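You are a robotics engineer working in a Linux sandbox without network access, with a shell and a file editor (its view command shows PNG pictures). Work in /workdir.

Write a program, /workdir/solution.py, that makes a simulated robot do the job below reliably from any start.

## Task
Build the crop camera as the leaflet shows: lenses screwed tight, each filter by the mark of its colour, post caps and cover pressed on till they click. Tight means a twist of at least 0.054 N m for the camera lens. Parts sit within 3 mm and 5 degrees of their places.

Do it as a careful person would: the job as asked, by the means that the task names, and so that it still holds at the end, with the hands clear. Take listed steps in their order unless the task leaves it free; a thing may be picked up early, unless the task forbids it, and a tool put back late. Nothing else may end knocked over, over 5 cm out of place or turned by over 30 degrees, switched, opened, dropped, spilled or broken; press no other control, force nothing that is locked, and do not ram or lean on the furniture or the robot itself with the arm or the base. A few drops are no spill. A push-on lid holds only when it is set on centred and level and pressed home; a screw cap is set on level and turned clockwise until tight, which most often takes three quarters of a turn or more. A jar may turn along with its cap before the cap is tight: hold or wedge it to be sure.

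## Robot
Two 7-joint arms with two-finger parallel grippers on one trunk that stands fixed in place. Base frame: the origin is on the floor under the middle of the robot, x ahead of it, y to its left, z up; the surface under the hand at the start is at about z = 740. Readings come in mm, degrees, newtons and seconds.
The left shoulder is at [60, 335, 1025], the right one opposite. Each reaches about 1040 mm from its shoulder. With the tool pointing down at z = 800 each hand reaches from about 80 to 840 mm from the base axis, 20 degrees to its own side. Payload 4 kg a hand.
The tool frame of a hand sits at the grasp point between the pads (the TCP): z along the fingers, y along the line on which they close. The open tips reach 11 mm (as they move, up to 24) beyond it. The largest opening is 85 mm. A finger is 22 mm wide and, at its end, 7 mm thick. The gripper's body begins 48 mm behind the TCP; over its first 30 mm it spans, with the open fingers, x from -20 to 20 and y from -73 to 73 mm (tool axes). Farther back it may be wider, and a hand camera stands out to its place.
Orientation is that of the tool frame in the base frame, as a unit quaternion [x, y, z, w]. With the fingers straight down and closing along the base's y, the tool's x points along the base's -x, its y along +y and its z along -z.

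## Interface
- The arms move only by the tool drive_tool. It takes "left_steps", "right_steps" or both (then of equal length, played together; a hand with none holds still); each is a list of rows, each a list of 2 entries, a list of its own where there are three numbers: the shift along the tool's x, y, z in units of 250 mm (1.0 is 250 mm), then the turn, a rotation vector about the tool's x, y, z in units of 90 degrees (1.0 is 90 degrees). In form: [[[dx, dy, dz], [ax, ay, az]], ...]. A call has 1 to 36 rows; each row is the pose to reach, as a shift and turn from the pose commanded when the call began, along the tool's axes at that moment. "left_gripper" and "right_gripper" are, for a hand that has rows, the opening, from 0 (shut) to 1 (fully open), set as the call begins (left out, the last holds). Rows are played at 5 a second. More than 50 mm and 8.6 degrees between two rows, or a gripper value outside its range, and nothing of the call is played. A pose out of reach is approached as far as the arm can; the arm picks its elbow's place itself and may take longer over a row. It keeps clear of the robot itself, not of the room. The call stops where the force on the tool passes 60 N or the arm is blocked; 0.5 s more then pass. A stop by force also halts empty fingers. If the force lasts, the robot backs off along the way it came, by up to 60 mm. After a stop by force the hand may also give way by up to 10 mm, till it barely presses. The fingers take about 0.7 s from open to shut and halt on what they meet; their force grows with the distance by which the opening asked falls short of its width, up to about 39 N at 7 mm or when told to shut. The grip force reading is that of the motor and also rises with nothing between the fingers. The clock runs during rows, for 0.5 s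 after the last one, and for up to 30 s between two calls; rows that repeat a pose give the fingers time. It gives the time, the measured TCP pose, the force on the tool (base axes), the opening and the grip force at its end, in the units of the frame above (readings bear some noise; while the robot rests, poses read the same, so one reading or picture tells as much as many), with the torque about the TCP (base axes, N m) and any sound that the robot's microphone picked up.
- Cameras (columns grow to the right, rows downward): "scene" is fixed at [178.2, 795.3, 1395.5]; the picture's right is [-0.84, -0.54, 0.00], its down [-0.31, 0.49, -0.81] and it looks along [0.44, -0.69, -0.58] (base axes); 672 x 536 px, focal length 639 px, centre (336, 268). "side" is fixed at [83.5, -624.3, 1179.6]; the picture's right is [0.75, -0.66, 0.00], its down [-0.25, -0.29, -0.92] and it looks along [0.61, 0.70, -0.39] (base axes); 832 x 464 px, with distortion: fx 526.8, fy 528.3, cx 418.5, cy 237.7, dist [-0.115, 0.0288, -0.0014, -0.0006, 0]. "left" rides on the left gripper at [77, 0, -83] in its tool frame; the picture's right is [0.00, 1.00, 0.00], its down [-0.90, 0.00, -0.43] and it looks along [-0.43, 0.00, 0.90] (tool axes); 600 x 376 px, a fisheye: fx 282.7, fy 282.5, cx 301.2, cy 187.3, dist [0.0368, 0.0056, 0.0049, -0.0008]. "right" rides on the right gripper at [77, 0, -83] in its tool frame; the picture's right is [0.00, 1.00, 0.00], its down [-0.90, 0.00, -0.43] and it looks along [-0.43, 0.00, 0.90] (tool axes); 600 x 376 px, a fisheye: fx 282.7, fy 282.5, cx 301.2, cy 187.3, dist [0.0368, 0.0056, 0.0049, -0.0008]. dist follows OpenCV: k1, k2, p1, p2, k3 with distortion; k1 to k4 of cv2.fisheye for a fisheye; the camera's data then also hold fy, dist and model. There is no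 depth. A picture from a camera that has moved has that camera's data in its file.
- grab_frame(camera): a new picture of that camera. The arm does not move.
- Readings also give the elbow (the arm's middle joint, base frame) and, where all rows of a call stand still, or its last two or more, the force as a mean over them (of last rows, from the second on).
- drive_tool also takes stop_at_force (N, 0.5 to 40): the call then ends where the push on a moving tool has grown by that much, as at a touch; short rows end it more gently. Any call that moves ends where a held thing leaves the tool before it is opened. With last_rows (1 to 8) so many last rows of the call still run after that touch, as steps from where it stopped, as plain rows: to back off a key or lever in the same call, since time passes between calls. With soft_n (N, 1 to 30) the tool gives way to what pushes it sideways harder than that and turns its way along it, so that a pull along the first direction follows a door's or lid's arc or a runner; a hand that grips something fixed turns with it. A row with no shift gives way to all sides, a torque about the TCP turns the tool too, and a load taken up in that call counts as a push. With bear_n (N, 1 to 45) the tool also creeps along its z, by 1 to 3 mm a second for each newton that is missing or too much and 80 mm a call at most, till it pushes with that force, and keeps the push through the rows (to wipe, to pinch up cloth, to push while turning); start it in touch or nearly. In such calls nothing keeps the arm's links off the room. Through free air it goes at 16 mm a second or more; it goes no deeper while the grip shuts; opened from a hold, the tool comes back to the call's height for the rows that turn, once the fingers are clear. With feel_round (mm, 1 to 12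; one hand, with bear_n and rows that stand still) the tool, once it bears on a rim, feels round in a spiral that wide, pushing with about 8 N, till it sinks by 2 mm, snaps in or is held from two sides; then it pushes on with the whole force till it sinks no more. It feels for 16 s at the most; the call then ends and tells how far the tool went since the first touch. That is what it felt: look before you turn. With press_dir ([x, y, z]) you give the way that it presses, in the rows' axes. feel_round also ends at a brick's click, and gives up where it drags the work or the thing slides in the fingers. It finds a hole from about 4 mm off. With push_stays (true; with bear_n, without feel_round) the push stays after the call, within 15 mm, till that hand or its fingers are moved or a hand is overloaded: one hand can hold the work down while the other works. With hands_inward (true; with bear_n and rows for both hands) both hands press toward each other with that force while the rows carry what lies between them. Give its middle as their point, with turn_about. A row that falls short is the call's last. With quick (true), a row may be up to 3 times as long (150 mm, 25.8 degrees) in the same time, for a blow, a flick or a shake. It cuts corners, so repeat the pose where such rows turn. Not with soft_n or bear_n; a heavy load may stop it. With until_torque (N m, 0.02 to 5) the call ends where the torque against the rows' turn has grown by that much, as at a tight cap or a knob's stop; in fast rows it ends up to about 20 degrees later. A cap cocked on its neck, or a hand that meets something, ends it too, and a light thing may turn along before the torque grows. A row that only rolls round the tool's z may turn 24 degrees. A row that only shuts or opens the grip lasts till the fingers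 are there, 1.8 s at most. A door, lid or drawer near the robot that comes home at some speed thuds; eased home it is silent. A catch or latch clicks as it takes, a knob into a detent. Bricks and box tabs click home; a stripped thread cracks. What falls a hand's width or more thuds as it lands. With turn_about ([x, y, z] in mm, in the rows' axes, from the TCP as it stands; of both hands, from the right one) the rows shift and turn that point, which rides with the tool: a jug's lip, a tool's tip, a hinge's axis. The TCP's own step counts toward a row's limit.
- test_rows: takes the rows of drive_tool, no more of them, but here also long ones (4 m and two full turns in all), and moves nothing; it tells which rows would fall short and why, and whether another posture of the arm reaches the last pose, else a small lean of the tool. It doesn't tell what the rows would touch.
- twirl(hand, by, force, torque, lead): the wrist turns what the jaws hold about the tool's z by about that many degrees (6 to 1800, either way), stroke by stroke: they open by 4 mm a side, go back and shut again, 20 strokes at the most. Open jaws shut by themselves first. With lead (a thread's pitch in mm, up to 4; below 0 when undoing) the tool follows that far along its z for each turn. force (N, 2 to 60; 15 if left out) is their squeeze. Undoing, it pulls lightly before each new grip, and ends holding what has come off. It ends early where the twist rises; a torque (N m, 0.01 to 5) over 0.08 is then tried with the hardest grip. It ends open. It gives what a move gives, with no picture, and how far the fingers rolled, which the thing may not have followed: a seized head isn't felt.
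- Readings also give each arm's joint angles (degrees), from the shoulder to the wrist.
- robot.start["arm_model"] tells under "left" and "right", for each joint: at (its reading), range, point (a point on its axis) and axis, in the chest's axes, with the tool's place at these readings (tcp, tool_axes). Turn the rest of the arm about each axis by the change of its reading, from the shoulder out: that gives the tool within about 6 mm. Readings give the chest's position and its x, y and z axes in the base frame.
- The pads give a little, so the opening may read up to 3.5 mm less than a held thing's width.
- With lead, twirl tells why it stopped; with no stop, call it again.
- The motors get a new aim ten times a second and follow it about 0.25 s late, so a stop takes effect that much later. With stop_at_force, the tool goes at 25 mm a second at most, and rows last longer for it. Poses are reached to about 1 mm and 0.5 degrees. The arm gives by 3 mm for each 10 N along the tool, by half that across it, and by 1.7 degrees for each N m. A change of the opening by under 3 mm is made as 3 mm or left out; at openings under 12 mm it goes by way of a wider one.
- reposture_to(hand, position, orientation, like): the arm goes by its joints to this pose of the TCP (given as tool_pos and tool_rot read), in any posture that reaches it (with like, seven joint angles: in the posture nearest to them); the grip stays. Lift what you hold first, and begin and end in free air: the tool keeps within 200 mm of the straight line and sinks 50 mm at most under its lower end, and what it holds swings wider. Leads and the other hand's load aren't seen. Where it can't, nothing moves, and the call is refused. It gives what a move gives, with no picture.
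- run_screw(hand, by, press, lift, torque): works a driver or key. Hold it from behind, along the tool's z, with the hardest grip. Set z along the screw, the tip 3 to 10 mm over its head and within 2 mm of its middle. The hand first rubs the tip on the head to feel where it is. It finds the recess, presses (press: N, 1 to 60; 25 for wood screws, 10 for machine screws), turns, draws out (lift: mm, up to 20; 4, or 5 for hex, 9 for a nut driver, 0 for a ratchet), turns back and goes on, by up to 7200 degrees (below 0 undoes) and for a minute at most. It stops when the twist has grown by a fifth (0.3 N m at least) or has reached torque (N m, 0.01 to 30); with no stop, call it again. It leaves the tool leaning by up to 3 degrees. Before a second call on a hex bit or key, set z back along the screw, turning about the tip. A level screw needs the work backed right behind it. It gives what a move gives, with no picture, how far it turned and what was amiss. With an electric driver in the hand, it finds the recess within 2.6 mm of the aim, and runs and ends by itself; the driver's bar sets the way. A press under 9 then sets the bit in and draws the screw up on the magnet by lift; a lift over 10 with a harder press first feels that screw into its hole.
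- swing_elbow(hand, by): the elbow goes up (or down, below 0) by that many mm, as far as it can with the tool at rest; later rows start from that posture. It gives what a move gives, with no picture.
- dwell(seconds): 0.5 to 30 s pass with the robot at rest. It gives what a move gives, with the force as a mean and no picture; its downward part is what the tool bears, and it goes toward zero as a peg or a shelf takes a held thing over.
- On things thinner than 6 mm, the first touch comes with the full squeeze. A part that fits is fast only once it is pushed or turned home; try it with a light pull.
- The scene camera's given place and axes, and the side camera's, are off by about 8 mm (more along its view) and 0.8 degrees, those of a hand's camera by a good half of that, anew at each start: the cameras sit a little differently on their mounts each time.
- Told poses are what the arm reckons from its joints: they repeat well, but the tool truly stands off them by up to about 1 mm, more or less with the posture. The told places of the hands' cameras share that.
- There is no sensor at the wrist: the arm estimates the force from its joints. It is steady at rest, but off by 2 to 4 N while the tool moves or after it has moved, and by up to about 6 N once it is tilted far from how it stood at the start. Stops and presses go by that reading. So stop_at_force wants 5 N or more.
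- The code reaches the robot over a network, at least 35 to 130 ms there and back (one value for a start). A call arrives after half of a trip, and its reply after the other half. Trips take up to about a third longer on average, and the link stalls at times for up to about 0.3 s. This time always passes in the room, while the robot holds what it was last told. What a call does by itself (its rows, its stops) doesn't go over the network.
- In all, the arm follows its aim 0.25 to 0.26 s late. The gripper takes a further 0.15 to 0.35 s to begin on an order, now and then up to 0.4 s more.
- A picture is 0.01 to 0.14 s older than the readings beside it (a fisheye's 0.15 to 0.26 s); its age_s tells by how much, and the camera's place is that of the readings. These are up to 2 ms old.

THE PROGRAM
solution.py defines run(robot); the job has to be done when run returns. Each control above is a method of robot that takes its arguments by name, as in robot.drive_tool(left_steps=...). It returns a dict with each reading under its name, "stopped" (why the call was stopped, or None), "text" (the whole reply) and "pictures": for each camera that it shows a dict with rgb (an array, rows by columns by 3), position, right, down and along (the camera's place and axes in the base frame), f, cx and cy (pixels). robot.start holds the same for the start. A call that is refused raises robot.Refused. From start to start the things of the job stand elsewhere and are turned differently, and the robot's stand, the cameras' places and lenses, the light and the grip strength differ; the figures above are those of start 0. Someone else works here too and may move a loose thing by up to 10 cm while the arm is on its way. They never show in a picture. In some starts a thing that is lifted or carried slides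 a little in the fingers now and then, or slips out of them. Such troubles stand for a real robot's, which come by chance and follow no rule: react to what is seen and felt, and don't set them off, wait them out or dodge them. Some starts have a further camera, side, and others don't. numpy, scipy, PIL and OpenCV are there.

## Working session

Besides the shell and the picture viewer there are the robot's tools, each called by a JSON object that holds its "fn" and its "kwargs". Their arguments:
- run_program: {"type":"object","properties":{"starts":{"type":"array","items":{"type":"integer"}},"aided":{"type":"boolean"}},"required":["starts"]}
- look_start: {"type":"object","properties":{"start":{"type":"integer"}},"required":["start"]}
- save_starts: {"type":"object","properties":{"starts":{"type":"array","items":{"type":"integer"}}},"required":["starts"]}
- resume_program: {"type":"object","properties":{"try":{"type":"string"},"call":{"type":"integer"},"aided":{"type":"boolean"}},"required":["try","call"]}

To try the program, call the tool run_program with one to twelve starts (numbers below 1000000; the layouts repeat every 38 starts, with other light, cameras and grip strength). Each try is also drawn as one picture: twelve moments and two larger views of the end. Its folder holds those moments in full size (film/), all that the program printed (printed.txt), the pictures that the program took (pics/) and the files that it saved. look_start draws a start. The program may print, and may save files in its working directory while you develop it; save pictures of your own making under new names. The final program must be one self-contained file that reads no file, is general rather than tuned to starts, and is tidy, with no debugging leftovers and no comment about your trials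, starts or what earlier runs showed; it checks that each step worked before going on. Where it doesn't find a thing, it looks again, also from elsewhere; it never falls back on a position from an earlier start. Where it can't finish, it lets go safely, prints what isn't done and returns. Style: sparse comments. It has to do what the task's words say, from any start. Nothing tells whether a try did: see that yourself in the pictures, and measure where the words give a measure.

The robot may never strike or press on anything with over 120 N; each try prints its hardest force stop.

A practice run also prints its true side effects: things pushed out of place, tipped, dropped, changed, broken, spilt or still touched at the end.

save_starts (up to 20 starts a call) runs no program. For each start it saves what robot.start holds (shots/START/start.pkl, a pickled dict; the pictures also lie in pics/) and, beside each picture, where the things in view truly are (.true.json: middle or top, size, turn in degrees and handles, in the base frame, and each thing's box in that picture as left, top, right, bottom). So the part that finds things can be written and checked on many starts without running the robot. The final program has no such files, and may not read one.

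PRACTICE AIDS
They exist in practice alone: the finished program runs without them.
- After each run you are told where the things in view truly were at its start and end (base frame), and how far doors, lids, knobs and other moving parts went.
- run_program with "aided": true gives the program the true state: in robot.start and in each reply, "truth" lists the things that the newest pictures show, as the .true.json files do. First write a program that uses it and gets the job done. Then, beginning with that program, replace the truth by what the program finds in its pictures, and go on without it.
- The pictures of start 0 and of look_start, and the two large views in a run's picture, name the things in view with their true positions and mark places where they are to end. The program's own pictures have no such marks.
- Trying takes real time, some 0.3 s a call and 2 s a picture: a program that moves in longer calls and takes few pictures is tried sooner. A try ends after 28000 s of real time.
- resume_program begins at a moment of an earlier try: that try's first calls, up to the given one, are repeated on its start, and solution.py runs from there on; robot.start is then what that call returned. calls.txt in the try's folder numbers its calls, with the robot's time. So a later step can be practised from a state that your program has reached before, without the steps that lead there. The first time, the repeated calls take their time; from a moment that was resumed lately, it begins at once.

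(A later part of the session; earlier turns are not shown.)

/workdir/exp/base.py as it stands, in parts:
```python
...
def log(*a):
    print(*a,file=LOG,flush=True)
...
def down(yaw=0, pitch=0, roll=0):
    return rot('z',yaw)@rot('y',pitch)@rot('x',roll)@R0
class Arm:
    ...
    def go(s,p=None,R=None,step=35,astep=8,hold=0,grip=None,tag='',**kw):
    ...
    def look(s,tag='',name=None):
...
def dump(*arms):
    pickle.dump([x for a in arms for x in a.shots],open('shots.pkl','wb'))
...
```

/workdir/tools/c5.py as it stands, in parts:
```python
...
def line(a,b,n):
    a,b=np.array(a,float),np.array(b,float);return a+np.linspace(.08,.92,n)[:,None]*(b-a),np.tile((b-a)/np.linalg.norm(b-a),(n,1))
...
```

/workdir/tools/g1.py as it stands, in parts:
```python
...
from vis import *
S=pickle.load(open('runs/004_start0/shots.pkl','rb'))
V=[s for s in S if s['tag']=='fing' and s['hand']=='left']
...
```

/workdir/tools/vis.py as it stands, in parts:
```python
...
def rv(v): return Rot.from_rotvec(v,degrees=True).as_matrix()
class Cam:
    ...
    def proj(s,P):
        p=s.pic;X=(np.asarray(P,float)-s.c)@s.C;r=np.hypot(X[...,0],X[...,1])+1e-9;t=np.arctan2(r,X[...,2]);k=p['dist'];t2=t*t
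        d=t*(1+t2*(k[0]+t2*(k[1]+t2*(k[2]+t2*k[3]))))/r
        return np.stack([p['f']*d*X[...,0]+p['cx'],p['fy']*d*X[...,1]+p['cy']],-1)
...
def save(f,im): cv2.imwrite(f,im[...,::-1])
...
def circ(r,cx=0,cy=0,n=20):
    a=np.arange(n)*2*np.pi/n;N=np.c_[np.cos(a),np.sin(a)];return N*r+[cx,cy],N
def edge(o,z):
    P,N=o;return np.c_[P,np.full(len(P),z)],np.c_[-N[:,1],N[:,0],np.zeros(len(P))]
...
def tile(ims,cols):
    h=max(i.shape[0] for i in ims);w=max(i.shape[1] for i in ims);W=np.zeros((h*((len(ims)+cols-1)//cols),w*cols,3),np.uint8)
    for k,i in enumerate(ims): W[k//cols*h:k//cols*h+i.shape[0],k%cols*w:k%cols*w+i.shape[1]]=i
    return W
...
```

View /workdir/v/a.png

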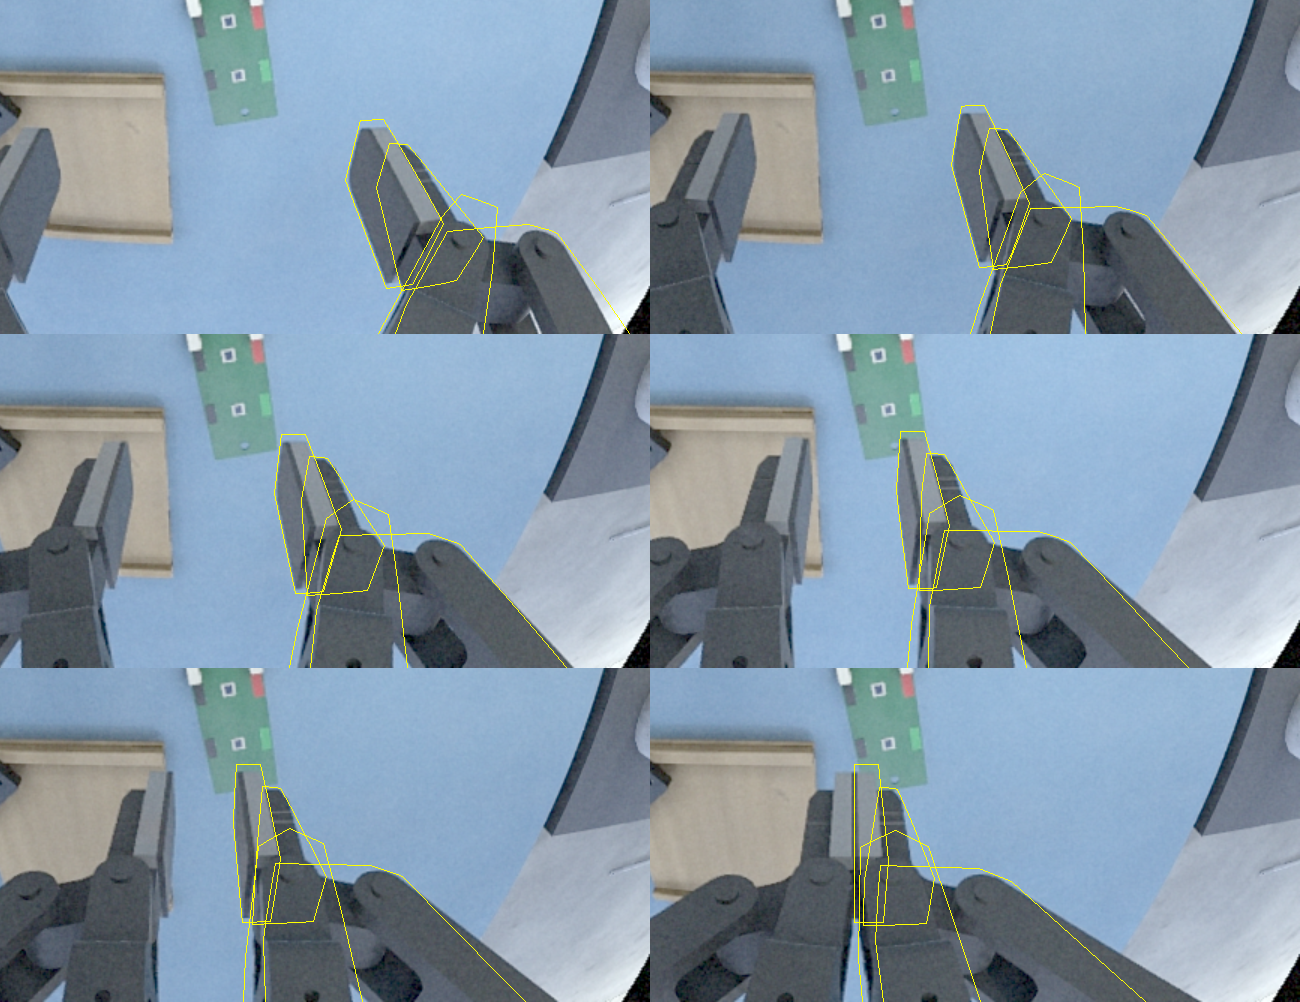

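```bash
mkdir -p /workdir/src; cd /workdir; cat > exp/e7.py <<'E'
def run(robot):
    import time
    t0=time.time()
    L,R=Arm(robot,'left'),Arm(robot,'right')
    def yaw_go(A,p,y0,y1,pitch,**kw):
        n=int(abs(y1-y0)/150)+1;p0=A.cp.copy()
        for i in range(1,n+1):
            A.go(p0+(p-p0)*i/n,down(y0+(y1-y0)*i/n,pitch),step=48,astep=8.4,hold=2 if i==n else 0,**(kw if i==1 else {}))
    J=None
    try:
        for A,s in((L,1),(R,-1)):
            y0=0
            for yaw,pitch,c in((0,20,(490,230,1060)),(90,15,(600,300,1060)),(180,20,(720,260,1060))):
                Rr=down(s*yaw,pitch);p=np.array([c[0],s*c[1],c[2]])-Rr@np.array([77,0,-83.])
                yaw_go(A,p,y0,s*yaw,pitch);y0=s*yaw
                r=A.look('survey')
                for t in r['truth']:
                    if t['name']=='camera back': J=np.array(t['centre'],float)
            yaw_go(A,np.array([380,s*450,1000.]),y0,s*150,0)
        for A,s in((L,1),(R,-1)):
            y0=s*150
            d=J[:2]-[60,s*335];dist=np.linalg.norm(d);az=np.degrees(np.arctan2(d[1],d[0]))
            for yaw,pitch,h,op in((s*270,10,230,85),(s*180,25,180,50),(s*45,5,220,20)):
                Rr=down(yaw,pitch)
                c=np.array([J[0],J[1],749+h])+[20*np.cos(np.radians(yaw+180)),20*np.sin(np.radians(yaw+180)),0]
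                p=c-Rr@np.array([77,0,-83.])
                while np.linalg.norm(p-310*Rr[:,2]-[60,s*335,1025])>720: p[:2]-=5*d/dist
                yaw_go(A,p,y0,yaw,pitch,grip=op);y0=yaw
                A.look('jig');log(A.q)
            if s==-1 and J[0]==610 and J[1]==150:
                for rows in([[[0,0,0],[0,0,-1]]],[[[0,0,0],[0,0,1]],[[-2,0,0],[0,0,1]],[[0,0,0],[0,0,1]]],[[[0,0,0],[0,0,1.8]],[[0,0,0],[0,0,3.6]]]):
                    r=robot.test_rows(right_steps=rows);log({k:v for k,v in r.items()})
            yaw_go(A,np.array([380,s*450,1000.]),y0,s*150,0)
    finally: dump(L,R)
    log('real',time.time()-t0,L.last['time'],R.last['time'])
E
cat exp/base.py exp/e7.py > solution.py
```

```text
(no output)
```

{"fn": "run_program", "kwargs": {"starts": [38,39,40,41,42,43], "aided": true}}

```text
start 38: the program ran to its end; ended at 52 s after 31 calls; force stops 0; side effects: none; picture: runs/013_start38/film.png
truly, at the start (base frame, mm): four-sensor board middle [489.0, 300.0, 745.0], turned -79.0 degrees; lens mount middle [703.0, 432.0, 751.0], turned -140.0 degrees; band filter middle [383.0, -147.0, 746.0], turned -127.0 degrees; band filter middle [513.0, 54.0, 746.0], turned 7.0 degrees; band filter middle [413.0, -228.0, 746.0], turned -161.0 degrees; band filter middle [468.0, -50.0, 746.0], turned -84.0 degrees; camera lens middle [616.0, 3.0, 751.0], turned -66.0 degrees; camera lens middle [659.0, -113.0, 749.0], turned -122.0 degrees; camera lens middle [610.0, -148.0, 754.0], turned -90.0 degrees; camera lens middle [534.0, -74.0, 749.0], turned -120.0 degrees; post cap middle [536.0, 161.0, 747.0], turned 108.0 degrees; post cap middle [468.0, 145.0, 747.0], turned 137.0 degrees; camera cover middle [836.0, -173.0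, 762.0], turned 107.0 degrees; camera back middle [610.0, 150.0, 767.0], turned -90.0 degrees
truly, at the end (base frame, mm): four-sensor board middle [489.0, 300.0, 745.0], turned -79.0 degrees; lens mount middle [703.0, 432.0, 751.0], turned -140.0 degrees; band filter middle [383.0, -147.0, 746.0], turned -127.0 degrees; band filter middle [513.0, 54.0, 746.0], turned 7.0 degrees; band filter middle [413.0, -228.0, 746.0], turned -161.0 degrees; band filter middle [468.0, -50.0, 746.0], turned -84.0 degrees; camera lens middle [616.0, 3.0, 751.0], turned -66.0 degrees; camera lens middle [659.0, -113.0, 749.0], turned -122.0 degrees; camera lens middle [610.0, -148.0, 754.0], turned -90.0 degrees; camera lens middle [534.0, -74.0, 749.0], turned -120.0 degrees; post cap middle [536.0, 161.0, 747.0], turned 108.0 degrees; post cap middle [468.0, 145.0, 747.0], turned 137.0 degrees; camera cover middle [836.0, -173.0, 762.0], turned 107.0 degrees

start 39: the program ran to its end; ended at 54 s after 28 calls; force stops 0; side effects: none; picture: runs/013_start39/film.png
truly, at the start (base frame, mm): four-sensor board middle [566.0, 236.0, 752.0], turned 40.0 degrees; lens mount middle [787.0, 61.0, 745.0], turned -107.0 degrees; band filter middle [456.0, -357.0, 746.0], turned 86.0 degrees; band filter middle [538.0, -95.0, 746.0], turned 142.0 degrees; band filter middle [563.0, -366.0, 746.0], turned -99.0 degrees; band filter middle [551.0, -241.0, 746.0], turned -155.0 degrees; camera lens middle [716.0, -199.0, 749.0], turned 91.0 degrees; camera lens middle [608.0, -247.0, 749.0], turned 150.0 degrees; camera lens middle [719.0, -387.0, 749.0], turned -26.0 degrees; camera lens middle [786.0, -413.0, 749.0], turned 65.0 degrees; post cap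 middle [431.0, -91.0, 747.0], turned -55.0 degrees; post cap middle [574.0, -181.0, 747.0], turned -103.0 degrees; camera cover middle [788.0, -212.0, 762.0], turned -84.0 degrees; camera back middle [660.0, -50.0, 767.0], turned -90.0 degrees
truly, at the end (base frame, mm): four-sensor board middle [566.0, 236.0, 752.0], turned 40.0 degrees; lens mount middle [787.0, 61.0, 745.0], turned -107.0 degrees; band filter middle [456.0, -357.0, 746.0], turned 86.0 degrees; band filter middle [538.0, -95.0, 746.0], turned 142.0 degrees; band filter middle [563.0, -366.0, 746.0], turned -99.0 degrees; band filter middle [551.0, -241.0, 746.0], turned -155.0 degrees; camera lens middle [716.0, -199.0, 749.0], turned 91.0 degrees; camera lens middle [608.0, -247.0, 749.0], turned 150.0 degrees; camera lens middle [719.0, -387.0, 749.0], turned -26.0 degrees; camera lens middle [786.0, -413.0, 749.0], turned 65.0 degrees; post cap middle [431.0, -91.0, 747.0], turned -55.0 degrees; post cap middle [574.0, -181.0, 747.0], turned -103.0 degrees; camera cover middle [788.0, -212.0, 762.0], turned -84.0 degrees

start 40: the program ran to its end; ended at 56 s after 28 calls; force stops 0; side effects: none; picture: runs/013_start40/film.png
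truly, at the start (base frame, mm): four-sensor board middle [343.0, 200.0, 745.0], turned 80.0 degrees; lens mount middle [617.0, 264.0, 757.0], turned -84.0 degrees; band filter middle [397.0, -328.0, 746.0], turned 171.0 degrees; band filter middle [532.0, -170.0, 746.0], turned 112.0 degrees; band filter middle [506.0, -292.0, 746.0], turned 19.0 degrees; band filter middle [491.0, -232.0, 746.0], turned -49.0 degrees; camera lens middle [671.0, -169.0, 749.0], turned -175.0 degrees; camera lens middle [578.0, -221.0, 749.0], turned 106.0 degrees; camera lens middle [528.0, -338.0, 749.0], turned -39.0 degrees; camera lens middle [651.0, -411.0, 749.0], turned 132.0 degrees; post cap middle [375.0, -52.0, 747.0], turned 83.0 degrees; post cap middle [528.0, -41.0, 747.0], turned -143.0 degrees; camera cover middle [747.0, -329.0, 762.0], turned -71.0 degrees; camera back middle [610.0, 0.0, 767.0], turned -90.0 degrees
truly, at the end (base frame, mm): four-sensor board middle [343.0, 200.0, 745.0], turned 80.0 degrees; lens mount middle [617.0, 264.0, 757.0], turned -84.0 degrees; band filter middle [397.0, -328.0, 746.0], turned 171.0 degrees; band filter middle [532.0, -170.0, 746.0], turned 112.0 degrees; band filter middle [506.0, -292.0, 746.0], turned 19.0 degrees; band filter middle [491.0, -232.0, 746.0], turned -49.0 degrees; camera lens middle [671.0, -169.0, 749.0], turned -175.0 degrees; camera lens middle [578.0, -221.0, 749.0], turned 106.0 degrees; camera lens middle [528.0, -338.0, 749.0], turned -39.0 degrees; camera lens middle [651.0, -411.0, 749.0], turned 132.0 degrees; post cap middle [375.0, -52.0, 747.0], turned 83.0 degrees; post cap middle [528.0, -41.0, 747.0], turned -143.0 degrees; camera cover middle [747.0, -329.0, 762.0], turned -71.0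 degrees

start 41: the program ran to its end; ended at 53 s after 28 calls; force stops 0; side effects: none; picture: runs/013_start41/film.png
truly, at the start (base frame, mm): four-sensor board middle [593.0, 276.0, 754.0], turned -4.0 degrees; lens mount middle [813.0, 282.0, 751.0], turned -131.0 degrees; band filter middle [631.0, -317.0, 746.0], turned 84.0 degrees; band filter middle [600.0, -138.0, 746.0], turned 99.0 degrees; band filter middle [631.0, -399.0, 746.0], turned -80.0 degrees; band filter middle [613.0, -212.0, 746.0], turned 150.0 degrees; camera lens middle [607.0, 13.0, 749.0], turned 169.0 degrees; camera lens middle [710.0, -203.0, 754.0], turned -90.0 degrees; camera lens middle [710.0, -248.0, 754.0], turned -90.0 degrees; camera lens middle [697.0, -339.0, 749.0], turned 35.0 degrees; post cap middle [577.0, 135.0, 747.0], turned -92.0 degrees; post cap middle [570.0, 83.0, 747.0], turned -8.0 degrees; camera cover middle [782.0, -237.0, 762.0], turned -96.0 degrees; camera back middle [710.0, 50.0, 767.0], turned -90.0 degrees
truly, at the end (base frame, mm): four-sensor board middle [593.0, 276.0, 754.0], turned -4.0 degrees; lens mount middle [813.0, 282.0, 751.0], turned -131.0 degrees; band filter middle [631.0, -317.0, 746.0], turned 84.0 degrees; band filter middle [600.0, -138.0, 746.0], turned 99.0 degrees; band filter middle [631.0, -399.0, 746.0], turned -80.0 degrees; band filter middle [613.0, -212.0, 746.0], turned 150.0 degrees; camera lens middle [607.0, 13.0, 749.0], turned 169.0 degrees; camera lens middle [710.0, -203.0, 754.0], turned -90.0 degrees; camera lens middle [710.0, -248.0, 754.0], turned -90.0 degrees; camera lens middle [697.0, -339.0, 749.0], turned 35.0 degrees; post cap middle [577.0, 135.0, 747.0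], turned -92.0 degrees; post cap middle [570.0, 83.0, 747.0], turned -8.0 degrees; camera cover middle [782.0, -237.0, 762.0], turned -96.0 degrees

start 42: the program ran to its end; ended at 48 s after 28 calls; force stops 0; side effects: none; picture: runs/013_start42/film.png
truly, at the start (base frame, mm): four-sensor board middle [777.0, 133.0, 745.0], turned 81.0 degrees; lens mount middle [491.0, 132.0, 745.0], turned 129.0 degrees; band filter middle [512.0, -319.0, 746.0], turned -63.0 degrees; band filter middle [499.0, -162.0, 746.0], turned -77.0 degrees; band filter middle [674.0, -521.0, 746.0], turned -130.0 degrees; band filter middle [491.0, -211.0, 746.0], turned -87.0 degrees; camera lens middle [693.0, -285.0, 749.0], turned -159.0 degrees; camera lens middle [627.0, -339.0, 749.0], turned -9.0 degrees; camera lens middle [626.0, -380.0, 749.0], turned 145.0 degrees; camera lens middle [755.0, -507.0, 749.0], turned 157.0 degrees; post cap middle [539.0, -95.0, 747.0], turned -117.0 degrees; post cap middle [561.0, -137.0, 747.0], turned -71.0 degrees; camera cover middle [900.0, -358.0, 762.0], turned -3.0 degrees; camera back middle [660.0, -50.0, 767.0], turned -90.0 degrees
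truly, at the end (base frame, mm): four-sensor board middle [777.0, 133.0, 745.0], turned 81.0 degrees; lens mount middle [491.0, 132.0, 745.0], turned 129.0 degrees; band filter middle [512.0, -319.0, 746.0], turned -63.0 degrees; band filter middle [499.0, -162.0, 746.0], turned -77.0 degrees; band filter middle [674.0, -521.0, 746.0], turned -130.0 degrees; band filter middle [491.0, -211.0, 746.0], turned -87.0 degrees; camera lens middle [693.0, -285.0, 749.0], turned -159.0 degrees; camera lens middle [627.0, -339.0, 749.0], turned -9.0 degrees; camera lens middle [626.0, -380.0, 749.0], turned 145.0 degrees; camera lens middle [755.0, -507.0, 749.0], turned 157.0 degrees; post cap middle [539.0, -95.0, 747.0], turned -117.0 degrees; post cap middle [561.0, -137.0, 747.0], turned -71.0 degrees; camera cover middle [900.0, -358.0, 762.0], turned -3.0 degrees

start 43: the program ran to its end; ended at 52 s after 28 calls; force stops 0; side effects: none; picture: runs/013_start43/film.png
truly, at the start (base frame, mm): four-sensor board middle [418.0, 247.0, 745.0], turned 89.0 degrees; lens mount middle [695.0, 321.0, 757.0], turned 135.0 degrees; band filter middle [601.0, -237.0, 746.0], turned -105.0 degrees; band filter middle [584.0, 19.0, 746.0], turned 146.0 degrees; band filter middle [417.0, -214.0, 746.0], turned -77.0 degrees; band filter middle [474.0, -109.0, 746.0], turned 162.0 degrees; camera lens middle [491.0, -11.0, 749.0], turned 103.0 degrees; camera lens middle [544.0, -38.0, 749.0], turned 101.0 degrees; camera lens middle [660.0, -198.0, 754.0], turned -90.0 degrees; camera lens middle [734.0, -222.0, 749.0], turned 177.0 degrees; post cap middle [521.0, 147.0, 747.0], turned 144.0 degrees; post cap middle [480.0, 38.0, 747.0],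 turned -170.0 degrees; camera cover middle [881.0, -154.0, 762.0], turned 56.0 degrees; camera back middle [660.0, 100.0, 767.0], turned -90.0 degrees; camera leaflet middle [895.0, 225.0, 873.0], turned -93.0 degrees
truly, at the end (base frame, mm): four-sensor board middle [418.0, 247.0, 745.0], turned 89.0 degrees; lens mount middle [695.0, 321.0, 757.0], turned 135.0 degrees; band filter middle [601.0, -237.0, 746.0], turned -105.0 degrees; band filter middle [584.0, 19.0, 746.0], turned 146.0 degrees; band filter middle [417.0, -214.0, 746.0], turned -77.0 degrees; band filter middle [474.0, -109.0, 746.0], turned 162.0 degrees; camera lens middle [491.0, -11.0, 749.0], turned 103.0 degrees; camera lens middle [544.0, -38.0, 749.0], turned 101.0 degrees; camera lens middle [660.0, -198.0, 754.0], turned -90.0 degrees; camera lens middle [734.0, -222.0, 749.0], turned 177.0 degrees; post cap middle [521.0, 147.0, 747.0], turned 144.0 degrees; post cap middle [480.0, 38.0, 747.0], turned -170.0 degrees; camera cover middle [881.0, -154.0, 762.0], turned 56.0 degrees
```

```bash
cd /workdir; ls runs; for d in runs/*start38 runs/*start41; do cut -c1-900 $d/log.txt | tail -22; done
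```

```text
003_start0
004_start0
005_start0
006_start0
007_start0
008_start0
009_start0
010_start0
011_start0
012_start0
013_start38
013_start39
013_start40
013_start41
013_start42
013_start43
#8 r  p 533.3,-229.2,955.4 e -0.7,0.8,-0.3 F -1.5,-0.9,0.8 T 0.07,-0.33,0.14 op 85.3 0.1  
#10 r  p 600.3,-352.8,959.8 e 0.3,0.1,-0.1 F -1.4,-1.3,1.9 T 0.03,-0.39,0.00 op 85.3 0.0  
#12 r  p 675.7,-259.0,955.6 e -0.3,1.0,-0.1 F -1.6,-2.1,2.0 T 0.24,-0.18,0.14 op 85.3 0.0  
#14 r  p 379.5,-449.7,1000.4 e -0.5,0.3,0.4 F -1.4,-0.5,-0.1 T 0.07,-0.35,0.09 op 85.3 0.1  
#15 l  p 609.8,108.6,882.9 e -0.2,0.0,-1.0 F -0.5,-0.9,-0.8 T 0.12,-0.08,-0.05 op 85.3 0.0  
[ 44.8  54.2  43.6  61.7 -25.2  77.6 -98.3]
#17 l  p 595.2,150.1,821.5 e -0.1,0.1,0.3 F -0.6,-1.3,-0.6 T 0.25,0.01,0.12 op 50.3 0.0  
[ 35.2  38.4  16.7 106.9  -1.8  12.7 -22.6]
#19 l  p 645.0,185.7,879.3 e 0.0,0.7,-0.3 F -0.6,-1.3,-1.4 T 0.15,-0.19,0.07 op 20.4 0.0  
[ -5.   56.1 -41.4  59.2  29.5  76.7 105.2]
#21 l  p 379.6,449.6,1000.1 e -0.4,-0.4,0.1 F 0.4,-1.2,0.2 T 0.37,0.10,0.07 op 20.4 0.1  
#22 r  p 534.6,125.7,883.7 e -0.4,0.4,-0.2 F -1.0,-0.9,0.0 T 0.18,-0.19,0.08 op 85.3 0.1  
[  55.2   67.    41.4   28.   -29.6   97.3 -126.6]
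#24 r  p 594.4,150.4,821.7 e -0.9,0.4,0.5 F -0.4,-1.6,1.5 T 0.16,-0.04,0.08 op 50.3 0.1  
[ 63.7  59.2  31.8  63.2 -11.2  44.9 -43.4]
#26 r  p 610.7,86.0,879.6 e -0.5,0.7,-0.0 F -1.2,-2.3,-1.0 T 0.35,-0.23,0.03 op 20.4 0.0  
[ 31.4  65.7 -16.3  27.8   9.8  88.1  96.4]
{'stopped': None, 'text': 'every row is in reach', 'every row is in reach': '', 'truth': [{'name': 'four-sensor board', 'centre': [489.0, 300.0, 745.0], 'size': [188.0, 44.0, 11.0], 'yaw': -79.0, 'tilt': 0, 'foot_top_z': [740.0, 751.0]}, {'name': 'lens mount', 'centre': [703.0, 432.0, 751.0], 'size': [188.0, 26.0, 10.0], 'yaw': -140.0, 'tilt': 5, 'foot_top_z': [740.0, 763.0]}, {'name': 'band filter', 'centre': [383.0, -147.0, 746.0], 'size': [25.0, 25.0, 12.0], 'yaw': -127.0, 'tilt': 0, 'foot_top_z': [740.0, 752.0]}, {'name': 'band filter', 'centre': [513.0, 54.0, 746.0], 'size': [25.0, 25.0, 12.0], 'yaw': 7.0, 'tilt': 0, 'foot_top_z': [740.0, 752.0]}, {'name': 'band filter', 'centre': [413.0, -228.0, 746.0], 'size': [25.0, 25.0, 12.0], 'yaw': -161.0, 'tilt': 0, 'foot_top_z': [740.0, 752.0]}, {'name': 'band filter', 'centre': [468.0, -50.0, 746.0], 'size': [25.0, 25.0, 12.0], 'yaw': -84.
{'stopped': None, 'text': 'right hand would fall short: row 2, 3 (row 2: joint 4 at its end (1 is at the shoulder); short by 390.0 mm and 0.0 degrees; another posture of the arm reaches the last pose)', 'right hand would fall short': 'row 2, 3 (row 2: joint 4 at its end (1 is at the shoulder); short by 390.0 mm and 0.0 degrees; another posture of the arm reaches the last pose)', 'truth': [{'name': 'four-sensor board', 'centre': [489.0, 300.0, 745.0], 'size': [188.0, 44.0, 11.0], 'yaw': -79.0, 'tilt': 0, 'foot_top_z': [740.0, 751.0]}, {'name': 'lens mount', 'centre': [703.0, 432.0, 751.0], 'size': [188.0, 26.0, 10.0], 'yaw':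 -140.0, 'tilt': 5, 'foot_top_z': [740.0, 763.0]}, {'name': 'band filter', 'centre': [383.0, -147.0, 746.0], 'size': [25.0, 25.0, 12.0], 'yaw': -127.0, 'tilt': 0, 'foot_top_z': [740.0, 752.0]}, {'name': 'band filter', 'centre': [513.0, 54.0, 746.0], 'size': [25.0, 25.0
{'stopped': None, 'text': 'right hand would fall short: row 2 (row 2: joint 7 at its end (1 is at the shoulder); short by 0.0 mm and 33.0 degrees; another posture of the arm reaches the last pose)', 'right hand would fall short': 'row 2 (row 2: joint 7 at its end (1 is at the shoulder); short by 0.0 mm and 33.0 degrees; another posture of the arm reaches the last pose)', 'truth': [{'name': 'four-sensor board', 'centre': [489.0, 300.0, 745.0], 'size': [188.0, 44.0, 11.0], 'yaw': -79.0, 'tilt': 0, 'foot_top_z': [740.0, 751.0]}, {'name': 'lens mount', 'centre': [703.0, 432.0, 751.0], 'size': [188.0, 26.0, 10.0], 'yaw': -140.0, 'tilt': 5, 'foot_top_z': [740.0, 763.0]}, {'name': 'band filter', 'centre': [383.0, -147.0, 746.0], 'size': [25.0, 25.0, 12.0], 'yaw': -127.0, 'tilt': 0, 'foot_top_z': [740.0, 752.0]}, {'name': 'band filter', 'centre': [513.0, 54.0, 746.0], 'size': [25.0, 25.0, 12.0],
#28 r  p 380.1,-449.9,1000.2 e 0.1,0.1,0.2 F 0.4,-0.2,-1.0 T -0.03,-0.09,0.13 op 20.4 0.0  
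real 44.2705454826355 36.3 52.2
#3 l  p 599.9,353.5,960.5 e -0.1,0.6,0.6 F 0.1,0.7,-1.5 T -0.17,-0.24,0.17 op 85.3 0.1  
#5 l  p 676.0,260.2,955.5 e -0.0,0.2,-0.2 F 0.9,-0.7,0.0 T -0.02,0.30,0.17 op 85.3 0.0  
#7 l  p 379.6,450.3,1000.3 e -0.4,0.3,0.3 F 1.6,1.1,1.8 T -0.21,0.36,0.22 op 85.3 0.1  
#8 r  p 534.2,-230.0,955.3 e 0.2,0.0,-0.4 F -0.1,0.5,1.2 T 0.09,-0.09,0.24 op 85.3 0.1  
#10 r  p 600.4,-352.6,960.0 e 0.4,0.3,0.1 F -0.8,0.3,0.9 T 0.06,-0.12,0.15 op 85.3 0.0  
#12 r  p 676.2,-260.0,955.7 e 0.2,0.0,0.0 F 0.4,-0.7,-0.1 T 0.12,-0.04,0.02 op 85.3 0.1  
#14 r  p 379.6,-449.1,1000.0 e -0.4,0.9,0.0 F -0.3,-0.1,-0.3 T 0.16,-0.09,0.09 op 85.3 0.2  
#15 l  p 658.9,30.6,884.1 e -0.7,-0.1,0.2 F 0.3,1.4,-0.5 T -0.28,0.05,0.17 op 85.3 0.0  
[  38.9   67.    42.4   28.2  -28.9   94.9 -110. ]
#17 l  p 695.5,50.4,821.3 e 0.2,0.4,0.1 F 1.1,0.0,0.4 T -0.02,0.20,0.27 op 50.4 0.1  
[ 41.3  52.2  23.8  76.7 -12.2  31.9 -20.5]
#19 l  p 708.6,101.2,879.8 e 0.3,0.2,0.2 F -0.5,0.7,0.3 T -0.15,-0.05,0.09 op 20.5 0.0  
[ 13.8  67.7 -20.6  23.8  14.6  92.  113. ]
#21 l  p 379.6,450.1,999.9 e -0.4,0.1,-0.1 F 1.5,1.6,0.0 T -0.24,0.30,0.32 op 20.5 0.1  
#22 r  p 615.3,36.2,883.6 e -0.1,0.8,-0.3 F -1.6,0.9,0.9 T -0.10,-0.21,0.20 op 85.3 0.0  
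[  44.1   66.1   33.8   28.2  -21.7   94.7 -118.4]
#24 r  p 695.1,51.0,821.4 e -0.2,1.0,0.2 F -1.7,0.9,0.7 T -0.11,-0.14,-0.05 op 50.4 0.1  
[ 46.2  58.3  21.4  61.7  -4.5  41.4 -35. ]
#26 r  p 675.7,-25.0,879.9 e -0.5,0.8,0.3 F 0.1,2.1,-0.3 T -0.08,0.06,0.20 op 20.5 0.1  
[ 19.8  66.9 -22.8  26.1  16.1  90.3 105.3]
#28 r  p 380.4,-449.7,999.9 e 0.4,0.3,-0.1 F -0.6,1.2,0.5 T 0.05,-0.08,0.02 op 20.5 0.0  
real 42.187281131744385 36.9 52.5
```

```bash
cd /workdir; cat > tools/sh.py <<'E'
import sys;sys.path.insert(0,'tools')
from vis import *
S=pickle.load(open(sys.argv[1]+'/shots.pkl','rb'))
sc=float(sys.argv[3]);idx=[int(i) for i in sys.argv[4:]] or range(len(S))
ims=[]
for i in idx:
    im=cv2.resize(S[i]['pic']['rgb'],None,fx=sc,fy=sc,interpolation=cv2.INTER_AREA if sc<1 else cv2.INTER_CUBIC).copy()
    cv2.putText(im,'%d %s'%(i,S[i].get('tag','')),(30,14),0,0.5,(255,255,0),1);ims.append(im)
save('v/a.png',tile(ims,int(sys.argv[2])))
E
python3 tools/sh.py runs/013_start41 3 0.85
```

```text
(no output)
```

View /workdir/v/a.png

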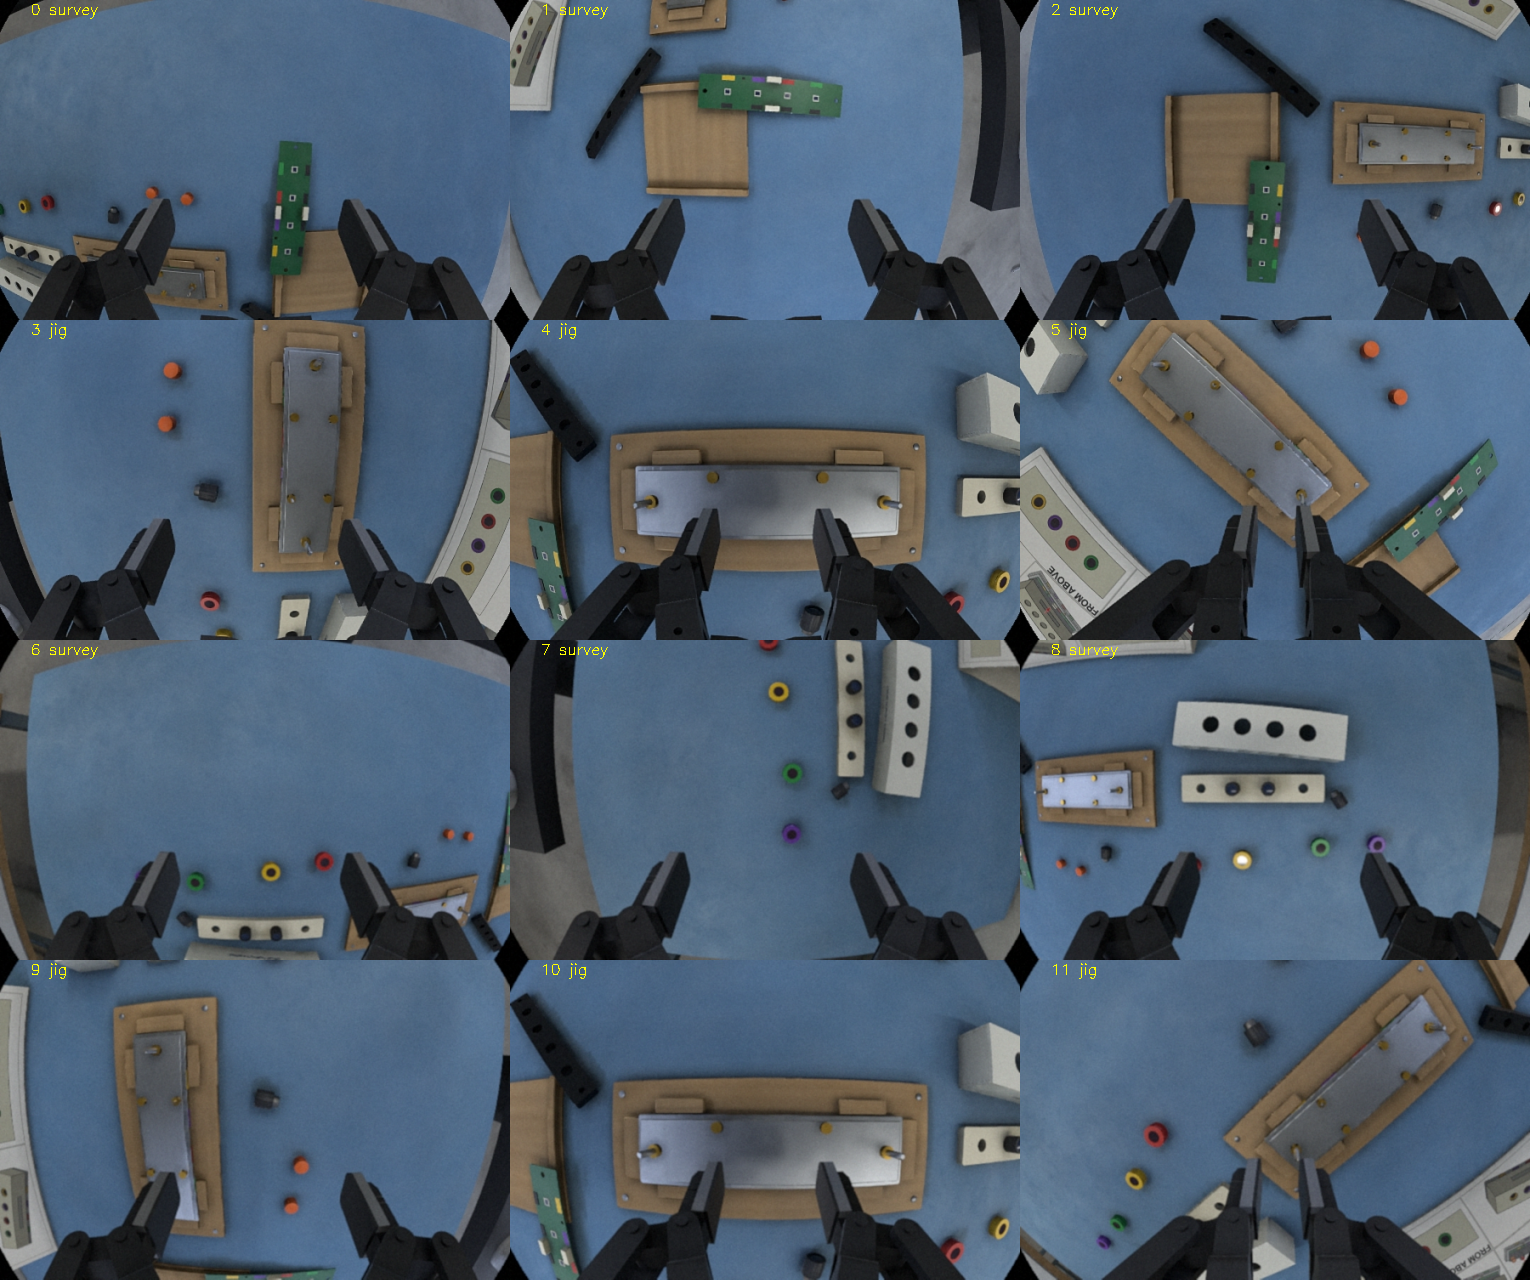

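```bash
cd /workdir; cat > tools/g2.py <<'E'
import sys;sys.path.insert(0,'tools')
from vis import *
import json
out=[];ims=[]
for s in range(38):
    st=pickle.load(open(f'shots/{s}/start.pkl','rb'))
    row=[]
    for h in('left','right'):
        cam=Cam(st['pictures'][h]);g=np.mgrid[20:220:4,60:540:4].reshape(2,-1)
        px=cam.img[g[0],g[1]].astype(float);m=np.median(px,0);row+=list(m)
        if h=='right':
            im=np.clip(cam.img/m*[85,120,160],0,255).astype(np.uint8);ims.append(cv2.resize(im[60:330],None,fx=.5,fy=.5,interpolation=cv2.INTER_AREA))
    out.append(row)
o=np.array(out);print(o.min(0),o.max(0));o=np.vstack([o[:,:3],o[:,3:]]);r=o/o[:,1:2];print(r.min(0),r.mean(0),r.max(0))
save('v/a.png',tile(ims,5))
E
python3 tools/g2.py
```

```text
[ 68.  89. 112.  69.  95. 116.] [126. 160. 190. 115. 157. 195.]
[0.7  1.   1.11] [0.77 1.   1.21] [0.9  1.   1.36]
```

View /workdir/v/a.png

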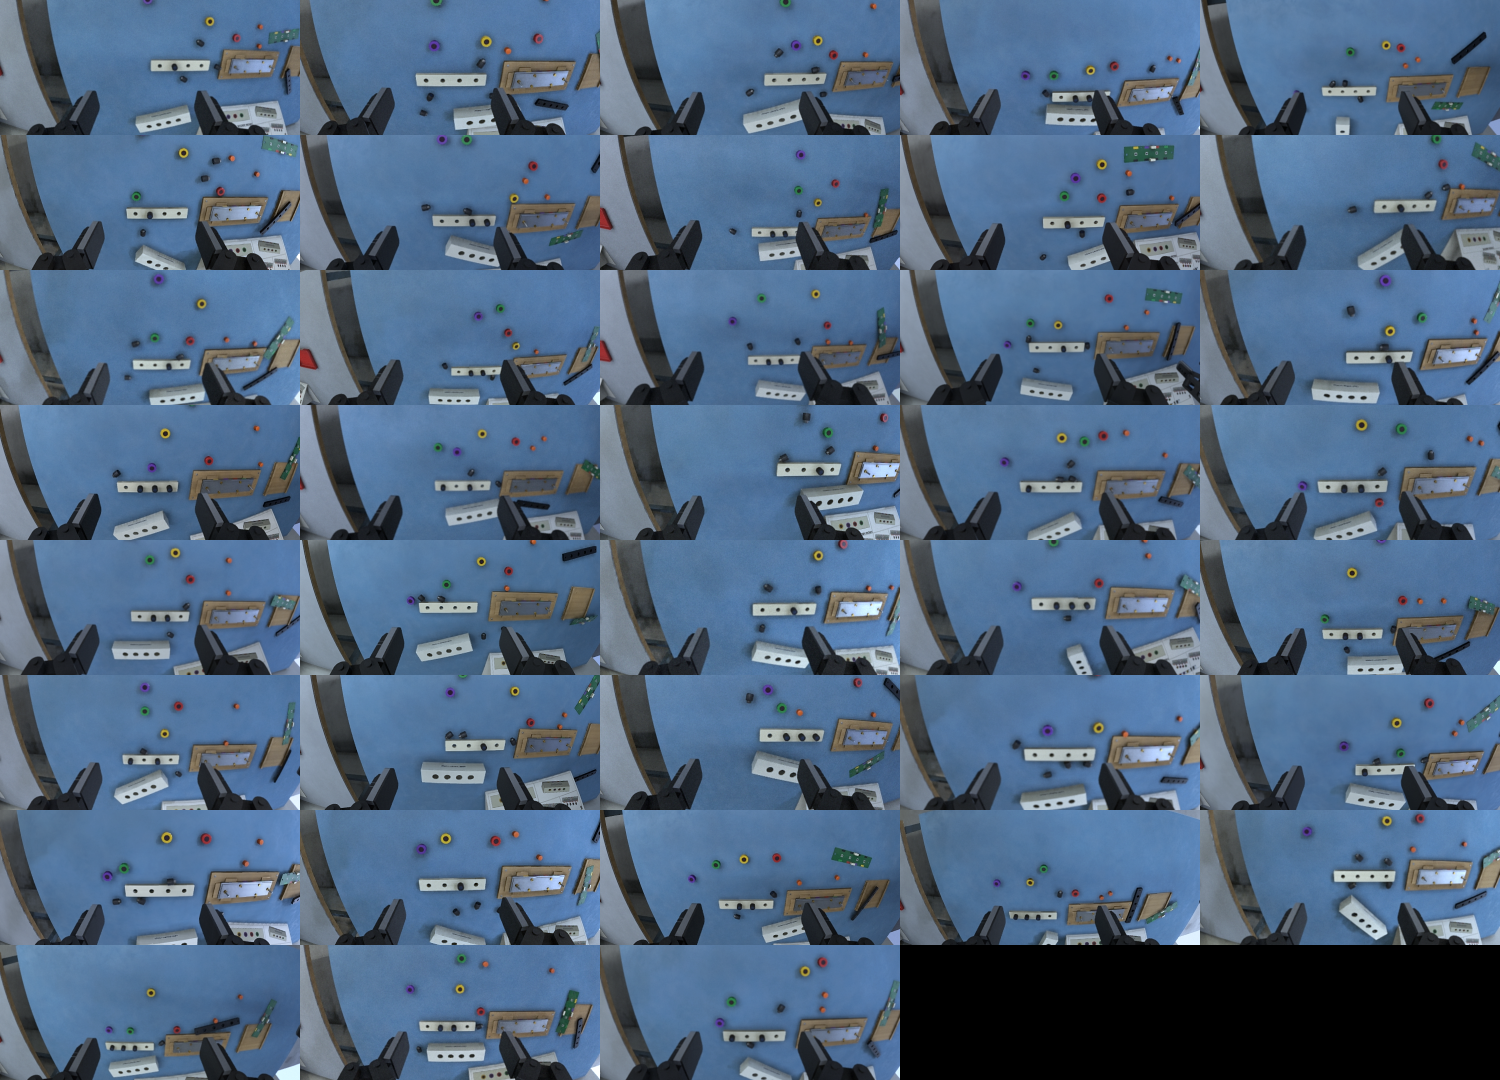

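```bash
cd /workdir; cat > tools/g3.py <<'E'
import sys;sys.path.insert(0,'tools')
from vis import *
import json,glob
D={}
def add(k,cam,im,P):
    uv=cam.proj(P);ok=(uv[:,0]>30)&(uv[:,0]<570)&(uv[:,1]>3)&(uv[:,1]<225)
    uv=np.round(uv[ok]).astype(int);D.setdefault(k,[]).append(im[uv[:,1],uv[:,0]]);return im[uv[:,1],uv[:,0]]
def do(pic,things):
    cam=Cam(pic);g=np.mgrid[250:800:10,-500:500:10].reshape(2,-1).T;P=np.c_[g,np.full(len(g),740)]
    uv=cam.proj(P);ok=(uv[:,0]>30)&(uv[:,0]<570)&(uv[:,1]>3)&(uv[:,1]<225);uv=uv[ok].astype(int)
    m=np.median(cam.img[uv[:,1],uv[:,0]],0);im=cam.img/m*[90,120,150]
    add('table',cam,im,P[P[:,0]<330][::3])
    for t in things:
        c=np.array(t['centre']);R=rv([0,0,t['yaw']]);n=t['name'];rs=np.random.rand(60,3)*2-1
        if np.linalg.norm(c-cam.c)>450: continue
        if n=='band filter': add('filter',cam,im,c+edge(circ(9.5,n=30),6)[0])
        if n=='post cap': add('cap',cam,im,c+rs*[3,3,3])
        if n=='camera lens': add('lens',cam,im,c+rs*[4,4,4])
        if n=='lens mount' and t['tilt']<8: add('mount',cam,im,c+rs*[80,5,3]@R.T)
        if 'board' in n and t['tilt']<3: add('board',cam,im,c+(rs*[80,10,0]-[0,0,4])@R.T)
        if 'cover' in n: add('cover',cam,im,c+(rs*[80,3,0]+[0,18,21])@R.T);add('cover',cam,im,c+(rs*[80,3,0]+[0,-18,21])@R.T)
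        if 'back' in n:
            add('back',cam,im,c+(rs*[70,12,0]-[0,0,10])@R.T);add('wood',cam,im,c+(rs*[120,3,0]+[0,46,-18])@R.T);add('wood',cam,im,c+(rs*[120,3,0]+[0,-46,-18])@R.T)
            add('rack',cam,im,c+(rs*[3,3,0]+[275,0,-17])@R.T)
for s in range(38):
    st=pickle.load(open(f'shots/{s}/start.pkl','rb'))
    for h in('left','right'): do(st['pictures'][h],json.load(open(f'shots/{s}/pics/000_{h}.true.json'))['things'])
for f in glob.glob('runs/013*/shots.pkl'):
    for s in pickle.load(open(f,'rb')): do(s['pic'],s['truth'])
ims=[]
for k,v in D.items():
    v=np.vstack(v);im=np.full((360,360,3),255,np.uint8);im2=np.full((200,360,3),255,np.uint8)
    L=v.mean(1)+10;a=(v[:,0]-v[:,1])/L;b=(v[:,2]-(v[:,0]+v[:,1])/2)/L
    for t in np.arange(-1.5,1.6,.5):
        cv2.line(im,(int(130+t*130),0),(int(130+t*130),360),(200,200,200) if t else (0,0,0));cv2.line(im,(0,int(150-t*130)),(360,int(150-t*130)),(200,200,200) if t else (0,0,0))
    for t in range(0,251,50): cv2.line(im2,(0,int(199-t*.75)),(360,int(199-t*.75)),(200,200,200))
    cv2.line(im2,(180,0),(180,200),(0,0,0))
    for x,y,c in zip(a,b,v):
        col=[int(q) for q in np.clip(c,0,220)]
        cv2.circle(im,(int(130+x*130),int(150-y*130)),1,col,-1);cv2.circle(im2,(int(180+y*130),int(199-c.mean()*.75)),1,col,-1)
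    cv2.putText(im,k,(5,15),0,.6,(0,0,0),1);ims.append(np.vstack([im,im2]))
save('v/a.png',tile(ims,5))
E
python3 tools/g3.py
```

```text
(no output)
```

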